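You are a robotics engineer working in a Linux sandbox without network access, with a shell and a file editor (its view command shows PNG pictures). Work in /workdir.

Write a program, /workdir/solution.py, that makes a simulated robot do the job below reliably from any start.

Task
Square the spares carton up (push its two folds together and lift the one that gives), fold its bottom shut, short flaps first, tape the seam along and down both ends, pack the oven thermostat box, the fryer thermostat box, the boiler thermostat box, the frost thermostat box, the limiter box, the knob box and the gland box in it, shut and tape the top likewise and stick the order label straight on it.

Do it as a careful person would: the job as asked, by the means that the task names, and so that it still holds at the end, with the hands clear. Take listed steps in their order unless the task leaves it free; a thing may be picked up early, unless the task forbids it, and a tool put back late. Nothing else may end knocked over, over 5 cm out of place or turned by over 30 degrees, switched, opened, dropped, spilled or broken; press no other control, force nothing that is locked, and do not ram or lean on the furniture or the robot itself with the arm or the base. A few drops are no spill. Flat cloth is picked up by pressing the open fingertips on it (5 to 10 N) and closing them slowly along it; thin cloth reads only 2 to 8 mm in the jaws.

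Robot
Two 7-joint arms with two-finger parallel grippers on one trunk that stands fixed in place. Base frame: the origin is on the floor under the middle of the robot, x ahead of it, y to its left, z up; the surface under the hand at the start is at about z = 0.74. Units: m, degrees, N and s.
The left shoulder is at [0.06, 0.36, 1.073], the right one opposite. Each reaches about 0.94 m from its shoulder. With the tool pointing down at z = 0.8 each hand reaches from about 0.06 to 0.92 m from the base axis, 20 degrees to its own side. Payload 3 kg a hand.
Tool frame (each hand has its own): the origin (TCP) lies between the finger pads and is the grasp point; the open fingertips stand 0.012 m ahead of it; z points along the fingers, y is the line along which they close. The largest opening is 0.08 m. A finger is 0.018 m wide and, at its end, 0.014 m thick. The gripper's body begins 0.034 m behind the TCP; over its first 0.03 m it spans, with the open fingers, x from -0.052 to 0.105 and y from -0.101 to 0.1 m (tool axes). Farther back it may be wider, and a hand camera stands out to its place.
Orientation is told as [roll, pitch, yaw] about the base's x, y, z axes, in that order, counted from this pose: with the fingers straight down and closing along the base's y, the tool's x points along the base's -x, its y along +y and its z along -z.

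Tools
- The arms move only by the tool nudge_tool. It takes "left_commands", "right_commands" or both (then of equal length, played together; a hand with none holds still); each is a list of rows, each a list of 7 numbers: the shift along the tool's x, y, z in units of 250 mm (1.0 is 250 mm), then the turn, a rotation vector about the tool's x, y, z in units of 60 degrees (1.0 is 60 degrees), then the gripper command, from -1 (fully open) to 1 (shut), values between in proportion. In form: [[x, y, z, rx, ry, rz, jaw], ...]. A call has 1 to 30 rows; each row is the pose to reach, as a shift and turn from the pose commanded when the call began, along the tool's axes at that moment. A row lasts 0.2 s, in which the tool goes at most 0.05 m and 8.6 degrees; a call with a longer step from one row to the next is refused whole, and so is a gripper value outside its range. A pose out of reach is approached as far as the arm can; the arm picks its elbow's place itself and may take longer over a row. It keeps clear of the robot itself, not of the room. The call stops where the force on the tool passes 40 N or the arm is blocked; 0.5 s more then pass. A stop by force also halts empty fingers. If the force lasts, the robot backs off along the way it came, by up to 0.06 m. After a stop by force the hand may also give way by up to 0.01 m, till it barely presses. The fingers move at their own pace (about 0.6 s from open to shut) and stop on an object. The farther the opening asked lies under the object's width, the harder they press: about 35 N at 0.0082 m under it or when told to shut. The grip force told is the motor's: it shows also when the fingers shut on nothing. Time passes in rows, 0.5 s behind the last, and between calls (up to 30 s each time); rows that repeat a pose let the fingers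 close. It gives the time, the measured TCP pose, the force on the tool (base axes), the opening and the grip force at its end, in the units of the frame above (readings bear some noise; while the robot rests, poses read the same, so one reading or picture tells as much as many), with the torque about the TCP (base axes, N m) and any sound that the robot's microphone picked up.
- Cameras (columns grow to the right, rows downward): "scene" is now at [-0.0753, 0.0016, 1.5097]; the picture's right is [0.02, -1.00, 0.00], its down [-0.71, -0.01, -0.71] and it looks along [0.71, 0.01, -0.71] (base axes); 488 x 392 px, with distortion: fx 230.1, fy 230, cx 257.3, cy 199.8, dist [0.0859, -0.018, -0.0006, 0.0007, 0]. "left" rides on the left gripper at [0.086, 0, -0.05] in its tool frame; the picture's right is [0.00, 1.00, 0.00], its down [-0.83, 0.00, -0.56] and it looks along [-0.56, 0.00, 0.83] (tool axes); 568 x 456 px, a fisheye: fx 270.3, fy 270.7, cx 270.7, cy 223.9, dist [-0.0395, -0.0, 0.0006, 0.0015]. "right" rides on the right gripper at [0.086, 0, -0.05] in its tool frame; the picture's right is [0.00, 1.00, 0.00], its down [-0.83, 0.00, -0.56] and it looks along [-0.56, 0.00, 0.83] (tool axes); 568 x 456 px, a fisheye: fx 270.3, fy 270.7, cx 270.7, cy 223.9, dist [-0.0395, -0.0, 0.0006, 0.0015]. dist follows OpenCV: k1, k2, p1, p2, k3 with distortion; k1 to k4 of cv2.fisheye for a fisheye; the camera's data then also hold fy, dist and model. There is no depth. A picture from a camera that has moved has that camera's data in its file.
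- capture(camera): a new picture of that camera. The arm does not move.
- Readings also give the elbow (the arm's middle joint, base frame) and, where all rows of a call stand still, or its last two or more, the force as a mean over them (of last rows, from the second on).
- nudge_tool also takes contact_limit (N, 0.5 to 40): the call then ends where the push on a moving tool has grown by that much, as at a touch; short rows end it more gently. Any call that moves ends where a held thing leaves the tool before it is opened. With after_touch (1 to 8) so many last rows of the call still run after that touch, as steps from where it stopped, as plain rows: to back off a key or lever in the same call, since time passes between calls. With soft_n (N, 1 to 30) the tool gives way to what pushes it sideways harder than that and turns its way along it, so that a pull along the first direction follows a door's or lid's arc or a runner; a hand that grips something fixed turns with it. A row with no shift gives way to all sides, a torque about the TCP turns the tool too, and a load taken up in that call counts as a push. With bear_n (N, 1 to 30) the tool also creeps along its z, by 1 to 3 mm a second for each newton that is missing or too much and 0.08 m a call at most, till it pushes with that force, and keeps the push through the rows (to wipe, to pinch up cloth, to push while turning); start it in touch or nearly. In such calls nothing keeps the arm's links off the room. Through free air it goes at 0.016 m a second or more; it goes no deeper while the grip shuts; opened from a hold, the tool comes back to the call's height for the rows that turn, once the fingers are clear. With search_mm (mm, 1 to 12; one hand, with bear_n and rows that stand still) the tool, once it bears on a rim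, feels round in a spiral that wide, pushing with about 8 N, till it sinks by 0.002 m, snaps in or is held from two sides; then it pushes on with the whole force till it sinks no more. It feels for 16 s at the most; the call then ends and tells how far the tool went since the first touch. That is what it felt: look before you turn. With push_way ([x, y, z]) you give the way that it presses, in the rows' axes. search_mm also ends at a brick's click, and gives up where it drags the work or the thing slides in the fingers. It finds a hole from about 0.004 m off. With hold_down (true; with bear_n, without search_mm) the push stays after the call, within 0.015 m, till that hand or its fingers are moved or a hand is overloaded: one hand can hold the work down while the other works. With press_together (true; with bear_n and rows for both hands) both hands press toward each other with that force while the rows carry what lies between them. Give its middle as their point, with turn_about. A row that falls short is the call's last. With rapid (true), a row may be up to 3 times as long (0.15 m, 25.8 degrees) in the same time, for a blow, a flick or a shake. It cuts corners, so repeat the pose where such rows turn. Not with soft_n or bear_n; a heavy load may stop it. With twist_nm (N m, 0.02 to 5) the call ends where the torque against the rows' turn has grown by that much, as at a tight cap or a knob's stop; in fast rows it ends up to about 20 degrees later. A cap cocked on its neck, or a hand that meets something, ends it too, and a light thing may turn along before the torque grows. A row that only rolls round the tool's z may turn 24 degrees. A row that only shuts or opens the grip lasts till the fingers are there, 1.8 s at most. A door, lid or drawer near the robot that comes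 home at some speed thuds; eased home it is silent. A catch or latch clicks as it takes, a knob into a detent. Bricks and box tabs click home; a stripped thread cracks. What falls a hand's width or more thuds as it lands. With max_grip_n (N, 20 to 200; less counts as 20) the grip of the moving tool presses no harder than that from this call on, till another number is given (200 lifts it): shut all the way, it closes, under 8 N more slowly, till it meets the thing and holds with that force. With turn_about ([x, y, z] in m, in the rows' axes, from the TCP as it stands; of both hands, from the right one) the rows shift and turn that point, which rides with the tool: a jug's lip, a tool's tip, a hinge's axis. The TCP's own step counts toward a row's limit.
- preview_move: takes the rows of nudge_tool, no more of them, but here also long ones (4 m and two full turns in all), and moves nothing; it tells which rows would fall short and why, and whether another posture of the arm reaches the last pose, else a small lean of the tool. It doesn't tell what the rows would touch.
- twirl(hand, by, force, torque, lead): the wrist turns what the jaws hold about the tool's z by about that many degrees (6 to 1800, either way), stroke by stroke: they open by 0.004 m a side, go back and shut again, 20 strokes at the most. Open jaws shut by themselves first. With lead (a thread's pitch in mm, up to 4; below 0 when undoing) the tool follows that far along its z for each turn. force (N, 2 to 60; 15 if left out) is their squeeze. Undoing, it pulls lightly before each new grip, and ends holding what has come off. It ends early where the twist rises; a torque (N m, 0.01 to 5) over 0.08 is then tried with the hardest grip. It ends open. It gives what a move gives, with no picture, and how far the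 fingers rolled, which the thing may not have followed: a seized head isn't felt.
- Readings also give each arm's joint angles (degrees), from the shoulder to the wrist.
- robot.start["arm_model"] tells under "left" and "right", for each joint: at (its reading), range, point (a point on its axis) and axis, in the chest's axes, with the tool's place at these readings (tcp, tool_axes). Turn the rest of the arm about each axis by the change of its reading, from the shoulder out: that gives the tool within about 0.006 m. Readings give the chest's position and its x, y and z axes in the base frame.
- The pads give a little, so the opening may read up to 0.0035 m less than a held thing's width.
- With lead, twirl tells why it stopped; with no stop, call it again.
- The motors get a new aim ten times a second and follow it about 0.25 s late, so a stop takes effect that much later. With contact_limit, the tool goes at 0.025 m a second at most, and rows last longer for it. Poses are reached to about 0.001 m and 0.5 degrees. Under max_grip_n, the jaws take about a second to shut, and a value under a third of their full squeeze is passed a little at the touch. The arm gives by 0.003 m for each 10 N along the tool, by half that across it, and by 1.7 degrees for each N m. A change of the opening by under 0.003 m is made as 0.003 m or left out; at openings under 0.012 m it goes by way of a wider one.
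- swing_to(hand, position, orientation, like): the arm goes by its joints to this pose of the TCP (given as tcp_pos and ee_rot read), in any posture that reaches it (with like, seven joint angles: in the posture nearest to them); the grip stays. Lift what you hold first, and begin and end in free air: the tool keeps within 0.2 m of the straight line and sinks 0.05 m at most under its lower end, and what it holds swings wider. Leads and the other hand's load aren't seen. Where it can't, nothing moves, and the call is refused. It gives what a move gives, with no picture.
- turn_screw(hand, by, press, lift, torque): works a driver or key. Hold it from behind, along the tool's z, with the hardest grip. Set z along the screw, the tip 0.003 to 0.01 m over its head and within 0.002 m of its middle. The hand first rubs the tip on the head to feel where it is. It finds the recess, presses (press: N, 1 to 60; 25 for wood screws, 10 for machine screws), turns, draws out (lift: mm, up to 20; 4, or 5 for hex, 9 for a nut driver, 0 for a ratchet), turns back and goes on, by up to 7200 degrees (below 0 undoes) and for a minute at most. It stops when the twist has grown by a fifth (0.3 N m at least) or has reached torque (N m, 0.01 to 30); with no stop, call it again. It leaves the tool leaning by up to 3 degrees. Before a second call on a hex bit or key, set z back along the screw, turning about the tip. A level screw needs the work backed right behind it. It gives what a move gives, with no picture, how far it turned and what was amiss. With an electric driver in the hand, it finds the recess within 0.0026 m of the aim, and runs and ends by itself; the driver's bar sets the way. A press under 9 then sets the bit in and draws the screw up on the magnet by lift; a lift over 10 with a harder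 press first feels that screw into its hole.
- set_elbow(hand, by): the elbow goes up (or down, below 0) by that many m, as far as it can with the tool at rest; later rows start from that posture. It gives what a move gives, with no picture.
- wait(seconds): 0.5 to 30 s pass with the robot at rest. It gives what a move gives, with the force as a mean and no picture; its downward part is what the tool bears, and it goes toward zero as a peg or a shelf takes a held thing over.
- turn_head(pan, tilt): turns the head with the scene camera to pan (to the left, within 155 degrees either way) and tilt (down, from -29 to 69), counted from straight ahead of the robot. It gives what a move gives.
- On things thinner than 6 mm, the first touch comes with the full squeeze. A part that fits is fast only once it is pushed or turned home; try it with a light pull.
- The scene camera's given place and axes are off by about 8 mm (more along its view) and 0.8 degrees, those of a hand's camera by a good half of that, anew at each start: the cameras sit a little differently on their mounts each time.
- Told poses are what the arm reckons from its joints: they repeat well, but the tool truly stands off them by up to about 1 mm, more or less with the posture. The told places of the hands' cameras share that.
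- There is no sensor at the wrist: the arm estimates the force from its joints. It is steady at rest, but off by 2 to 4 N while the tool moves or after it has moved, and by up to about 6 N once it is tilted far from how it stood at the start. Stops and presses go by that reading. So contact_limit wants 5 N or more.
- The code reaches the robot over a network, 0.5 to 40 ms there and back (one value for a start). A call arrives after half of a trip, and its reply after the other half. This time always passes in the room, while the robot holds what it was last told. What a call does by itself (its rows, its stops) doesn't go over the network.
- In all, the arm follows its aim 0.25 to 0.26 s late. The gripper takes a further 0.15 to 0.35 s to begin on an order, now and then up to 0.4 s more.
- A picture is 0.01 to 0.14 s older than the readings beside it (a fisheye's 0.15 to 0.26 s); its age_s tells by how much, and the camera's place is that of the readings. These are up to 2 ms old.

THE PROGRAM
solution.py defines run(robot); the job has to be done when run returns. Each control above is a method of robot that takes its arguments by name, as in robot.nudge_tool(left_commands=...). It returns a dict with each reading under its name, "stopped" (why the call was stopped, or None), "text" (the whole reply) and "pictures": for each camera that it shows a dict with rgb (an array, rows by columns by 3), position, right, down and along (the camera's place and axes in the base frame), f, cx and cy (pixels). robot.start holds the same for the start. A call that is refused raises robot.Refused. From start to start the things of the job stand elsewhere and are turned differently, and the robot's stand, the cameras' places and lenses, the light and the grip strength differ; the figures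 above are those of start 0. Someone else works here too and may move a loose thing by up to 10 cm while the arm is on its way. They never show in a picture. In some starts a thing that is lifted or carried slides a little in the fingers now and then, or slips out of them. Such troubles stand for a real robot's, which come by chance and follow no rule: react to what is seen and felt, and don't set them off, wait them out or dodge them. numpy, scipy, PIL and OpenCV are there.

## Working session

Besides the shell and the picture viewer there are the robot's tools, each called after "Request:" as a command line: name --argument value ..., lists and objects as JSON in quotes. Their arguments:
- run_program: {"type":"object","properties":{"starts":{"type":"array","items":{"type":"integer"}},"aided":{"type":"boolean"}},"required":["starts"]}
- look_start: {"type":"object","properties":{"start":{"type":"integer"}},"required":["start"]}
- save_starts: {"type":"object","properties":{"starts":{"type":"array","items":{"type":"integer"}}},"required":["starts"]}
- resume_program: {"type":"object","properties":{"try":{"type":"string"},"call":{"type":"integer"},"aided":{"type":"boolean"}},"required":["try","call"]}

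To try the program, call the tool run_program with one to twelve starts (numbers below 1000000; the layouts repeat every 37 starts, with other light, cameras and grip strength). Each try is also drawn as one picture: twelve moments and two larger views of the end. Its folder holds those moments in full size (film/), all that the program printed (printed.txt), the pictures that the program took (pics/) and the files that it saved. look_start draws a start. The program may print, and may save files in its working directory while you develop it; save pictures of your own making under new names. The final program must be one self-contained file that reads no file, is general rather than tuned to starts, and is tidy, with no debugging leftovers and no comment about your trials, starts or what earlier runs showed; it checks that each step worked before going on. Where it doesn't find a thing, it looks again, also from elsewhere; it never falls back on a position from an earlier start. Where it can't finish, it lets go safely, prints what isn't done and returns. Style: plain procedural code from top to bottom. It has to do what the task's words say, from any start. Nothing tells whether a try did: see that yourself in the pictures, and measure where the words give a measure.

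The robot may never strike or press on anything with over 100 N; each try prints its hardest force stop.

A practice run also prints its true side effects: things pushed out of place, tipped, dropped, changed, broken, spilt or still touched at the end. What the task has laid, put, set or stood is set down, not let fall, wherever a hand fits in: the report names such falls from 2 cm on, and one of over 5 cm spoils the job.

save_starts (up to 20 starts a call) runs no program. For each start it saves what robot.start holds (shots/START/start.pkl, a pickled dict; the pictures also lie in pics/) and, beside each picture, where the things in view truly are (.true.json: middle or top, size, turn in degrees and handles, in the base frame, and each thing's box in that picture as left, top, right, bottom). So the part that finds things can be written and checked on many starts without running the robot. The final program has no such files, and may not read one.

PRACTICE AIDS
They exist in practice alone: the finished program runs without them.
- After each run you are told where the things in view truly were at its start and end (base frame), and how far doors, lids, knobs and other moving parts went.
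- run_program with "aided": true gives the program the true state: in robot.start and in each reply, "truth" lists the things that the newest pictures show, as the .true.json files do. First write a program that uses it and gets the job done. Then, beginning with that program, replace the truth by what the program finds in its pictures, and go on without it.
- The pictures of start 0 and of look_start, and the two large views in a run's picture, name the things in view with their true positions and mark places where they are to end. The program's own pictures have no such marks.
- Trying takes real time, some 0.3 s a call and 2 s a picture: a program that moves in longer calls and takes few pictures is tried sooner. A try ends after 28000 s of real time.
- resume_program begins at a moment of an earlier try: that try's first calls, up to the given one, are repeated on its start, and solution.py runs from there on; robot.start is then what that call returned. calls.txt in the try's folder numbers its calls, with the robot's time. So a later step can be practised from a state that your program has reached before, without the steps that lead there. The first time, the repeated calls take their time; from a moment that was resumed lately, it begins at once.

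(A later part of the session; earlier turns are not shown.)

```bash
cd /workdir/dev; ls; wc -l *.py | tail -50
```

```text
aid.py
b.py
c1.py
cam.py
core.py
corners.pkl
cs.py
cs2.py
cs3.py
data.py
e1.py
gl.py
gun.py
head.py
job.py
label.py
lay.pkl
lg.sh
lv.py
m.py
main.py
mk.sh
mont.py
o1
o2
offl.py
old
p2.py
p3.py
pack.py
pr.sh
see.py
sm.sh
sol_114.py
sol_125.py
sol_135.py
steps.py
sub.py
t1.py
t2.py
t3.py
t4.py
t_b2.py
t_b3.py
t_box.py
t_c2.py
t_c3.py
t_c4.py
t_card.py
t_col.py
t_far.py
t_fl.py
t_fl2.py
t_flat.py
t_g3.py
t_gun.py
t_h.py
t_hue.py
t_j.py
t_k.py
t_lab.py
t_lay.py
t_lg.py
t_pass.py
t_r.py
t_rg.py
t_st.py
t_stress.py
t_t.py
t_tail.py
t_wall.py
t_wb.py
t_z.py
tf.py
tp.py
tp2.py
tq.py
vision.py
vt.py
wb.pkl
x.py
   234 pack.py
   259 see.py
  1594 sol_114.py
  1689 sol_125.py
  1693 sol_135.py
   159 steps.py
     2 sub.py
    13 t1.py
     2 t2.py
    20 t3.py
    25 t4.py
    22 t_b2.py
    28 t_b3.py
    23 t_box.py
     2 t_c2.py
    16 t_c3.py
    18 t_c4.py
    52 t_card.py
    18 t_col.py
    24 t_far.py
    13 t_fl.py
    15 t_fl2.py
    21 t_flat.py
    18 t_g3.py
    16 t_gun.py
     6 t_h.py
    31 t_hue.py
    22 t_j.py
    14 t_k.py
    29 t_lab.py
    29 t_lay.py
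    58 t_lg.py
    12 t_pass.py
    10 t_r.py
    10 t_rg.py
    10 t_st.py
    78 t_stress.py
     9 t_t.py
    13 t_tail.py
    14 t_wall.py
    29 t_wb.py
     9 t_z.py
    15 tf.py
     9 tp.py
    18 tp2.py
     5 tq.py
   204 vision.py
    35 vt.py
    18 x.py
  7990 total
```

```bash
cd /workdir; cat solution.py | sed -n 1,520p
```

```text
"""Make up the spares carton, pack the seven boxes in it, tape it shut and label it.

The steps are listed in STEPS at the end. Things are found by fitting their outlines to the pictures. Each step checks
its own work, and is begun again from a fresh look when something has slipped or been moved. Units: m and degrees.
"""
from collections import namedtuple
from contextlib import suppress
from itertools import islice, product
from types import SimpleNamespace

import cv2
import numpy as np
from scipy.ndimage import correlate1d
from scipy.optimize import least_squares
from scipy.spatial.transform import Rotation as Rot

X, Y, Z = np.eye(3)
DOWN = np.diag([-1.0, 1.0, -1.0])  # tool axes with the fingers down, closing along y
SIDE = {'left': 1, 'right': -1}
SHOULDER = {hand: 0.06 * X + 0.36 * side * Y for hand, side in SIDE.items()}  # seen from above
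TABLE, ABOVE = 0.74, 1.0  # heights of the table and for carrying

LONG, WIDE, CARD, FLAP = 0.120, 0.085, 0.004, 0.085  # the carton: half its inside length and width, thickness, length of a flap
BOTTOM_UP, TOP_UP = 0.929, 0.845  # height of its shut upper face, either way up
HUB = np.array([0.0775, 0.0263, 0])  # the middle of the tape gun's roll, from the place of its grip
LABEL_Z = 0.815  # height of the label on its feeder
BOXES = {'oven thermostat': ('red', 0.052, 0.074, 0.040), 'fryer thermostat': ('yellow', 0.052, 0.074, 0.040),
         'boiler thermostat': ('blue', 0.052, 0.074, 0.040), 'frost thermostat': ('green', 0.052, 0.074, 0.040),
         'limiter': ('orange', 0.046, 0.060, 0.036), 'knob': ('white', 0.048, 0.050, 0.042), 'gland': ('purple', 0.046, 0.060, 0.030)}
Block = namedtuple('Block', 'centre yaw size')  # stands on the table; size[0] lies along yaw


class Trouble(Exception):
    """A step did not work."""


class S:
    """What the robot last told and was last told, and where the things of the job were last seen."""
    robot = reply = None
    aim, jaw, mounts, gains, heard = {}, {}, {}, {}, ''
    corner = flat = spot = centre = yaw = top = gun = home = label = None
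    boxes, piles, armed = {}, [], False


# ---------------------------------------------------------------- geometry

def A(*v):
    return np.array(v, float)


def unit(v):
    return np.asarray(v, float) / np.linalg.norm(v)


def sin(deg):
    return np.sin(np.radians(deg))


def cos(deg):
    return np.cos(np.radians(deg))


def way(bearing):
    return A(cos(bearing), sin(bearing), 0)


def azimuth(v):
    return np.degrees(np.arctan2(v[1], v[0]))


def near(angle, ref, period=360):
    """The equivalent of angle that lies nearest to ref."""
    return ref + (angle - ref + period / 2) % period - period / 2


def rot(axis, deg):
    return Rot.from_rotvec(unit(axis) * np.radians(deg)).as_matrix()


def at(p, z):
    return A(p[0], p[1], z)


def upright(yaw):
    """Tool axes with the fingers straight down; the camera looks toward this azimuth."""
    return rot(Z, yaw) @ DOWN


def leaning(toward, lean):
    """Tool axes with the fingers lean degrees from straight down toward a direction, camera on top."""
    z, x = toward * sin(lean) - Z * cos(lean), toward * cos(lean) + Z * sin(lean)
    return np.column_stack([x, np.cross(z, x), z])


def touching(point, R, across=0.009, along=0.0):
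    """The pose that puts an edge or corner of the fingertips on point."""
    return point - R @ A(across, along, 0.012), R


def split(hand, R):
    """Tilt (a rotation vector) and twist (degrees, within the wrist's range) of a hand."""
    axis = np.cross(-Z, R[:, 2])
    size = np.linalg.norm(axis)
    tilt = axis / size * np.arctan2(size, -R[2, 2]) if size > 1e-9 else np.zeros(3)
    twist = azimuth((Rot.from_rotvec(-tilt).as_matrix() @ R @ DOWN)[:, 0])
    return tilt, near(twist, -SIDE[hand] * (55 if R[2, 2] < -0.52 else 20))


# ---------------------------------------------------------------- arms

def pose(hand):
    turn = Rot.from_euler('xyz', S.reply[hand + '_ee_rot'], degrees=True).as_matrix()
    return A(*S.reply[hand + '_tcp_pos']), turn @ DOWN


def lag(hand):
    """How far the tool is held back from where it was sent."""
    return S.aim[hand][0] - pose(hand)[0]


def opening(hand):
    return S.reply[hand + '_opening']


def begin(robot):
    S.robot, S.reply = robot, robot.start
    for hand in SIDE:
        S.aim[hand], S.jaw[hand] = pose(hand), opening(hand)
    S.mounts, S.gains, S.boxes, S.piles, S.top, S.home, S.armed = {}, {}, {}, [0] * 4, None, None, False


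def play(paths, jaws=None, **options):
    """Run a list of poses (and an opening, or a list of them) per hand."""
    count = len(next(iter(paths.values())))
    widths = {hand: np.broadcast_to((jaws or {}).get(hand, S.jaw[hand]), count) for hand in paths}
    wide = any(Rot.from_matrix(S.aim[hand][1].T @ R).magnitude() > 2.6 for hand in paths for _, R in paths[hand])
    size = 20 if wide else 30
    for first in range(0, count, size):
        part, rows = slice(first, first + size), {}
        for hand, path in paths.items():
            p0, R0 = S.aim[hand]
            rows[hand + '_commands'] = [
                [*(R0.T @ (p - p0) / 0.25).tolist(), *(Rot.from_matrix(R0.T @ R).as_rotvec(degrees=True) / 60).tolist(),
                 float(np.clip(1 - width / 0.04, -1, 1))] for (p, R), width in zip(path[part], widths[hand][part])]
            S.jaw[hand] = widths[hand][part][-1]
        S.reply = S.robot.nudge_tool(**rows, **options)
        lines = S.reply['text'].split('\n')
        S.heard += ''.join(line for line in lines if line.startswith('heard'))
        halt = S.reply['stopped'] or ('a pose is out of reach' if 'hand out of reach' in S.reply['text'] else None)
        for hand, path in paths.items():
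            S.aim[hand] = pose(hand) if halt else path[part][-1]
        if halt and 'left the tool' in halt:
            S.reply = S.robot.wait(seconds=1.5)  # the emptied jaws take a moment to shut
        need(not halt, halt)


def go(step=0.04, turn=8, jaws=None, hold=0, options=None, **targets):
    """Move one or both hands through a pose or a list of poses, by step m and turn degrees a row."""
    targets = {hand: t if isinstance(t, list) else [t] for hand, t in targets.items()}
    paths = {hand: [S.aim[hand]] for hand in targets}
    for leg in zip(*targets.values()):
        legs, rows = {}, 1
        for hand, (p1, R1) in zip(targets, leg):
            p0, R0 = paths[hand][-1]
            (t0, w0), (t1, w1) = split(hand, R0), split(hand, R1)
            legs[hand] = np.r_[p0, t0, w0], np.r_[p1, t1, w1]
            rows = max(rows, np.linalg.norm(p1 - p0) / step, (np.degrees(np.linalg.norm(t1 - t0)) + abs(w1 - w0)) / turn)
        for hand, (a, b) in legs.items():
            for v in np.linspace(a, b, int(np.ceil(rows - 1e-6)) + 1)[1:]:
                paths[hand].append((v[:3], Rot.from_rotvec(v[3:6]).as_matrix() @ upright(v[6])))
    play({hand: path[1:] + path[-1:] * hold for hand, path in paths.items()}, jaws, **(options or {}))


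def both(poses, jaw=None, **how):
    """Move both hands through poses(hand)."""
    go(left=poses('left'), right=poses('right'), jaws=None if jaw is None else dict.fromkeys(SIDE, jaw), **how)


def shifted(hand, by):
    return S.aim[hand][0] + by, S.aim[hand][1]


def shift(hand, by, **how):
    go(**{hand: shifted(hand, by)}, **how)


def grip(hand, width, rows=3, **options):
    play({hand: [S.aim[hand]] * rows}, {hand: width}, **options)


def need(fact, otherwise):
    if not fact:
        raise Trouble(otherwise)


def pose_at(hand, joints):
    """The tool's pose at these joint angles."""
    model = S.robot.start['arm_model'][hand]
    turns = Rot.from_rotvec(np.radians(joints - A(*model['at']))[:, None] * np.array(model['axis'])).as_matrix()
    R, p = np.eye(3), np.zeros(3)
    for turn, point in zip(turns, np.array(model['point'])):
        R, p = R @ turn, p + R @ (point - turn @ point)
    return R @ model['tcp'] + p + S.robot.start['chest position'], R @ np.array(model['tool_axes']).T


def posture(hand, p, R, swivel=0):
    """Joint angles for a pose with the elbow up and clear of the joints' ends, or None."""
    low, high = np.array(S.robot.start['arm_model'][hand]['range']).T
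    side, (tilt, twist) = SIDE[hand], split(hand, R)
    bearing = -side * azimuth(p - SHOULDER[hand])
    guess = A(bearing, 25, 0, 110, -side * np.degrees(tilt[0]), 55, bearing + side * twist)

    def error(q):
        p1, R1 = pose_at(hand, q)
        cramped = np.maximum(0, 20 - np.minimum(q - low, high - q))
        return np.r_[1000 * (p - p1), 300 * Rot.from_matrix(R @ R1.T).as_rotvec(), 0.01 * (q[2] - swivel), 0.03 * cramped]

    found = least_squares(error, np.clip(guess, low + 4, high - 4), bounds=(low + 3, high - 3), max_nfev=40)
    return found.x if np.linalg.norm(found.fun[:6]) < 1 else None


def settle(hand, swivel=0):
    """Bring the arm back to its usual posture and onto its aim if it has wandered, or swing the elbow out by swivel degrees."""
    (p, R), now = S.aim[hand], A(*S.reply[hand + '_joint angles'])
    joints = posture(hand, p, R, swivel)
    wandered = joints is not None and np.abs(joints - now).max() > (10 if swivel else 35)
    if wandered or (S.jaw[hand] > 0 and np.linalg.norm(lag(hand)) > 0.0015):
        try:
            S.reply = S.robot.swing_to(hand=hand, position=p.tolist(), like=(joints if wandered else now).tolist(),
                                       orientation=Rot.from_matrix(R @ DOWN).as_euler('xyz', degrees=True).tolist())
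        except S.robot.Refused:
            S.reply = S.robot.set_elbow(hand=hand, by=0.3)
        S.aim[hand] = pose(hand) if S.reply['stopped'] else (p, R)


def elbows_up(*hands):
    """Leaning a hand swings its elbow out until forearm and hand line up; this brings it back with the tool at rest."""
    for hand in hands or SIDE:
        if abs(S.reply[hand + '_joint angles'][2]) > 25:
            S.reply = S.robot.set_elbow(hand=hand, by=0.3)


def drawn_in(hand, p, height):
    """The place at this height above p, or as near to it as the arm reaches."""
    arm = at(p, 0) - SHOULDER[hand]
    return at(SHOULDER[hand] + arm * min(1, 0.74 / np.linalg.norm(arm)), height)


def rising(hand, height):
    p, R = S.aim[hand]
    return [(at(p, max(p[2], 0.88)), R), (drawn_in(hand, p, max(p[2], height)), R)]


def over(hand, p, R, width=None, swivel=0, height=ABOVE):
    """Rise, cross over to above p and turn the hand on the way."""
    go(**{hand: rising(hand, height) + [(drawn_in(hand, p, height), R)]}, jaws={hand: width} if width else None)
    settle(hand, swivel)


def park():
    both(lambda hand: rising(hand, 1.1) + [(A(0.42, 0.48 * SIDE[hand], 1.1), DOWN)], jaw=0.08)
    for hand in SIDE:
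        settle(hand)


def inward(hand, line=Y):
    """The direction along line that leads from this hand's side to the middle."""
    return -SIDE[hand] * line * np.sign(line[1])


def stand_back(aside=0.0):
    """Both hands rise and go to the sides of the working spot, looking at it."""
    def path(hand):
        p, R = S.aim[hand]
        rest, high = at(S.spot + aside, 1.0) - 0.33 * inward(hand), max(p[2], 1.0)
        return [(at(p, high), R), (at(rest, high), leaning(inward(hand), 78)), (rest, leaning(inward(hand), 78))]

    both(path, jaw=0.08, hold=1)
    for hand in SIDE:
        settle(hand)


# ---------------------------------------------------------------- seeing

PAINTS = {'red': (-15, 13, 0.42), 'orange': (15, 37, 0.7), 'yellow': (39, 66, 0.66),  # hue from, to; least saturation in the shade
          'green': (111, 155, 0.48), 'blue': (200, 240, 0.38), 'purple': (250, 324, 0.24)}
Prism = namedtuple('Prism', 'colour corners edges')  # corners: one end face, then the other; edges: those to use, or None for all
Fit = namedtuple('Fit', 'values share')  # share: how much of the outline was seen where it should be


def blur(image, sigma):
    return cv2.GaussianBlur(image, (0, 0), sigma)


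def view_of(camera, picture):
    rgb = blur(np.float32(picture['rgb'] * S.gains.get(camera, 1) / 255), 0.6)
    return SimpleNamespace(camera=camera, lens=picture, rgb=rgb, hsv=cv2.cvtColor(rgb, cv2.COLOR_RGB2HSV), masks={})


def look(*cameras):
    replies = [S.robot.capture(camera=camera) for camera in cameras]
    return [view_of(camera, reply['pictures'][camera]) for camera, reply in zip(cameras, replies)]


def look_down(hand, p, yaw=0, height=1.14):
    """The view of an upright hand from above p."""
    over(hand, p, upright(yaw), 0.08, height=height)
    grip(hand, 0.08, 1)
    return look(hand)


def placed(view, mounts=None):
    """The camera's place and axes, corrected for how it sits on its mount."""
    mount = (mounts or S.mounts).get(view.camera, np.zeros(6))
    axes = np.column_stack([view.lens[key] for key in ('right', 'down', 'along')])
    return view.lens['position'] + axes @ mount[:3], axes @ cv2.Rodrigues(mount[3:])[0]


def project(view, points, mounts=None):
    (eye, axes), lens = placed(view, mounts), view.lens
    q, k = (points - eye) @ axes, lens['dist']
    if lens['model'] == 'fisheye':
        off = np.hypot(q[..., 0], q[..., 1]) + 1e-9
        t = np.arctan2(off, q[..., 2])
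        xy = q[..., :2] * (t * np.polyval([*k[3::-1], 1], t * t) / off)[..., None]
    else:
        a, b = np.moveaxis(np.clip(q[..., :2] / np.maximum(q[..., 2:], 1e-3), -1.4, 1.4), -1, 0)
        r = a * a + b * b
        s = np.polyval([k[4], k[1], k[0], 1], r)
        xy = np.stack([a * s + 2 * k[2] * a * b + k[3] * (r + 2 * a * a), b * s + 2 * k[3] * a * b + k[2] * (r + 2 * b * b)], -1)
    return xy * A(lens['f'], lens['fy']) + A(lens['cx'], lens['cy'])


def in_sight(view, uv):
    """Which pixels lie in the picture and, for a hand's camera, within its round and clear of the palm."""
    rows, columns = view.rgb.shape[:2]
    inside = (uv > 3).all(-1) & (uv < (columns - 4, rows - 4)).all(-1)
    if view.camera == 'scene':
        return inside
    return inside & (np.linalg.norm(uv - (view.lens['cx'], view.lens['cy']), axis=-1) < 0.99 * view.lens['f']) & (uv[..., 1] < 0.82 * rows)


def sample(image, uv):
    return cv2.remap(image, uv.astype(np.float32), None, cv2.INTER_LINEAR)


def grid(area, z, step):
    """Points at height z all over an area (x from, to, y from, to)."""
    x, y = np.meshgrid(np.arange(*area[:2], step), np.arange(*area[2:], step))
    return np.stack([x, y, np.full_like(x, z)], -1)


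def matching(view, low, high, pale):
    """How well each pixel keeps to a range of hues and a least saturation, from 0 to 1."""
    hue, saturation, value = np.moveaxis(view.hsv, -1, 0)
    pale = np.minimum(pale, 0.26 * np.percentile(value, 99) / (value + 0.001))  # colours look paler in the glare of a lamp
    margins = [((high - low) / 2 - np.abs(near(hue - (low + high) / 2, 0))) / 6, (saturation - pale) / 0.1, (value - 0.06) / 0.03]
    return np.clip(0.5 + np.min(margins, axis=0), 0, 1).astype(np.float32)


def card_mask(view):
    """What is brown, and as brown as the carton in the middle of the table looks in this light."""
    match, uv = matching(view, 10, 48, 0.33), project(view, grid((0.5, 0.8, -0.2, 0.2), TABLE + 0.02, 0.01))
    card = sample(view.hsv, uv)[in_sight(view, uv) & (sample(match, uv) > 0.5)]
    if len(card) > 10:
        offset = view.hsv - np.median(card, axis=0) * np.float32((1, 0.72, 1))
        match = np.minimum(match, np.clip(0.5 + np.minimum((9 - offset[..., 0]) / 6, offset[..., 1] / 0.1), 0, 1))
    return match


def paint_mask(view, paint):
    """What has this paint; a label counts with the paint round it."""
    match = matching(view, *PAINTS[paint])
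    blobs = cv2.morphologyEx(np.uint8(match > 0.5), cv2.MORPH_CLOSE, np.ones((3, 3)))
    for hull in map(cv2.convexHull, cv2.findContours(blobs, cv2.RETR_LIST, cv2.CHAIN_APPROX_SIMPLE)[0]):
        if cv2.arcLength(hull, True) < 0.4 * view.lens['f'] / (view.lens['position'][2] - TABLE - 0.04):
            cv2.fillPoly(match, [hull], 1)
    return match


def mask(view, colour):
    """How well each pixel matches a colour; white counts in doublings of brightness."""
    if colour not in view.masks:
        view.masks[colour] = (paint_mask(view, colour) if colour in PAINTS else card_mask(view) if colour == 'card'
                              else np.log2(view.rgb.min(2) + 0.04))
    return view.masks[colour]


def block(centre, yaw, size, z=TABLE):
    """The corners of a block that stands at height z."""
    foot = at(centre, z) + (A((1, -1, 0), (1, 1, 0), (-1, 1, 0), (-1, -1, 0)) * size / 2) @ rot(Z, yaw).T
    return np.vstack([foot, foot + size[2] * Z])


def outline(view, corners):
    """The edges of a prism that bound it in the picture, as pairs of corner numbers."""
    count, eye, middle = len(corners) // 2, placed(view)[0], corners.mean(0)
    ring, axis = np.arange(count), corners[count] - corners[0]
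    normals = np.cross(corners[(ring + 1) % count] - corners[ring], axis)
    normals *= np.sign(((corners[ring] - middle) * normals).sum(1))[:, None]
    front = ((eye - corners[ring]) * normals).sum(1) > 0
    ends = (eye - corners[0]) @ axis < 0, (eye - corners[count]) @ axis > 0
    return ([(i + end * count, (i + 1) % count + end * count) for end in (0, 1) for i in ring if front[i] != ends[end]]
            + [(i, i + count) for i in ring if front[i] != front[i - 1]])


def edge_marks(view, prism, radius):
    """Points of a prism's outline (as weights of its corners), the outward normals, and where along them the picture has that edge."""
    uv, weights = project(view, prism.corners), []
    for i, j in outline(view, prism.corners):
        if prism.edges is None or (i, j) in prism.edges:
            count = int(np.clip(np.linalg.norm(uv[i] - uv[j]) / 4, 1, 30))
            for t in 0.05 + 0.9 * (np.arange(count) + 0.5) / count:
                weights.append([(1 - s) * np.eye(len(uv))[i] + s * np.eye(len(uv))[j] for s in (t, t + 0.01)])
    weights = np.reshape(weights, (-1, 2, len(uv)))
    weights = weights[in_sight(view, project(view, weights[:, 0] @ prism.corners))]
    if not len(weights):
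        return weights[:, 0], np.zeros((0, 2)), np.zeros(0), 0
    here, ahead = np.moveaxis(project(view, weights @ prism.corners), 1, 0)
    normals = (ahead - here)[:, ::-1] * (1, -1)
    inside = project(view, 0.99 * weights[:, 0] @ prism.corners + 0.01 * prism.corners.mean(0)) - here
    normals *= (-np.sign((normals * inside).sum(1)) / (np.linalg.norm(normals, axis=1) + 1e-9))[:, None]
    offsets = np.arange(-radius - 3, radius + 3.1, 0.5)
    line = here[:, None] + offsets[:, None] * normals[:, None]
    drop = correlate1d(sample(mask(view, prism.colour), line), [1, 1, 1, 1, 1, 0, 0, 0, -1, -1, -1, -1, -1], axis=1) / 5
    best = np.argmax(np.where(np.abs(offsets) <= radius, drop - 0.15 * np.abs(offsets) / radius, -1), axis=1)
    steep = np.square(np.gradient(sample(view.rgb, line), axis=1)).sum(2) ** 2 * (np.abs(offsets - offsets[best][:, None]) <= 2) + 1e-20
    spots = (here * normals).sum(1) + steep @ offsets / steep.sum(1)
    found = drop[np.arange(len(best)), best] > 0.35
    return weights[found, 0], normals[found], spots[found], len(found)


def fit(views, model, start, spread, reach=0.02, fine=0.002, mounts=lambda values: {}):
    """Adjust a model's values, from start and by about spread, to edges found within reach of its outline and at last within fine."""
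    values = np.array(start, float)
    scales = [view.lens['f'] / np.linalg.norm(model(values)[0].corners.mean(0) - view.lens['position']) for view in views]

    def misses(values):
        prisms = model(values)
        return np.concatenate([((project(view, weights @ prisms[k].corners, mounts(values)) * normals).sum(1) - spots) / radius
                               for view, k, radius, weights, normals, spots, _ in marks])

    for within in (reach, reach / 2, reach / 4, fine):
        S.mounts.update(mounts(values))
        radii = [max(3, round(within * scale)) for scale in scales]
        marks = [(view, k, radius, *edge_marks(view, prism, radius))
                 for view, radius in zip(views, radii) for k, prism in enumerate(model(values))]
        for strict in (1.5, 3, 4):
            miss = misses(values)
            slopes = np.column_stack([misses(values + 1e-3 * step) - miss for step in np.diag(spread)]) / 1e-3
            trust = 9 / (1 + (strict * miss) ** 2)
            pull = slopes.T @ (trust * miss) + (values - start) / spread
            values = values - spread * np.linalg.solve(slopes.T * trust @ slopes + np.eye(len(values)), pull)
    S.mounts.update(mounts(values))
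    return Fit(values, (np.abs(misses(values)) < 0.5).sum() / max(12, sum(mark[-1] for mark in marks)))


def best_fit(views, model, starts, spread, reach=0.02, enough=1, fine=0.002):
    """The best of the fits from several starts, or the first that is good enough."""
    best = Fit(None, -1)
    for start in starts:
        best = max(best, fit(views, model, start, spread, reach, fine), key=lambda found: found.share)
        if best.share > enough:
            break
    return best


def patches(views, colour, z, size, area, count=3, other=()):
    """The middles of the patches of about this size that stand out most in a colour, at height z in an area.
    What has one of the other colours is left out."""
    points, match, found = grid(area, z, 0.004), 0, []
    for view in views:
        uv = project(view, points)
        seen = in_sight(view, uv).astype(np.float32)
        for paint in other:
            seen *= sample(mask(view, paint), uv) < 0.5
        shown = seen * sample(mask(view, colour), uv)
        inner, outer = (blur(shown, sigma) / (blur(seen, sigma) + 1e-6) for sigma in (size / 0.016, size / 0.006))
        match = match + (inner - outer) * blur(seen, size / 0.016)
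    while len(found) < count and match.max() > 0.06:
        found.append(at(points.reshape(-1, 3)[match.argmax()], 0))
        match[np.linalg.norm(points - at(found[-1], z), axis=-1) < size] = 0
    return found


# ---------------------------------------------------------------- finding the things

def flat_carton(v):
    """The outer edges of the flat carton's upper flaps; the short ones slope down to the left fold."""
    prisms = []
    for side, rim in ((1, [(1, 2), (5, 6)]), (-1, [(3, 0), (7, 4)])):
        long, short = (block(at(v, 0) + rot(Z, v[2]) @ A(along, side * (0.051 + depth / 2), 0), v[2], A(length, depth, CARD), TABLE + 0.01)
                       for along, length, depth in ((0.085, 0.233, 0.085), (-0.12, 0.163, 0.0825)))
        prisms += [Prism('card', long, rim + [(0, 1), (4, 5)]),
                   Prism('card', short - 0.006 * np.outer([0, 0, 1, 1] * 2, Z), [(2, 3), (6, 7)])]
    return prisms


def flat_carton_in(views):
    """The middle and turn of the flat carton, or None."""
    starts = [(*p[:2], yaw) for p in patches(views, 'card', TABLE + 0.01, 0.3, (0.4, 0.92, -0.45, 0.5), 2) for yaw in range(-170, 0, 20)]
    found = best_fit(views, flat_carton, starts, A(0.05, 0.05, 20), 0.05, 0.9)
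    return A(*found.values[:2], near(found.values[2], -90, 180)) if found.share > 0.45 else None


def balance_colours(views, flat):
    """Take out as much of each camera's colour cast as makes the flat carton look like card; gives the views anew."""
    points = at(flat, TABLE + 0.012) + grid((-0.08, 0.08, -0.14, 0.14), 0, 0.01)
    for camera in {view.camera for view in views}:
        shots = [(view, project(view, points)) for view in views if view.camera == camera]
        card = np.median(np.vstack([sample(view.lens['rgb'], uv)[in_sight(view, uv)] for view, uv in shots]), axis=0) + 1
        S.gains[camera] = np.clip(card, *np.minimum(256, card[1] * A((1.26, 1, 0.6), (1.37, 1, 0.66)))) / card
    return [view_of(view.camera, view.lens) for view in views]


def adjust_cameras(views, flat):
    """Work out from several views of the flat carton how the cameras sit on their mounts, and where it truly lies."""
    cameras = sorted({view.camera for view in views})
    loose = np.outer([2 if camera == 'scene' else 1 for camera in cameras], (0.003, 0.003, 0.005, 0.005, 0.005, 0.005)).ravel()
    found = fit(views, flat_carton, np.r_[flat, 0 * loose], np.r_[0.02, 0.02, 3, loose], 0.035,
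```

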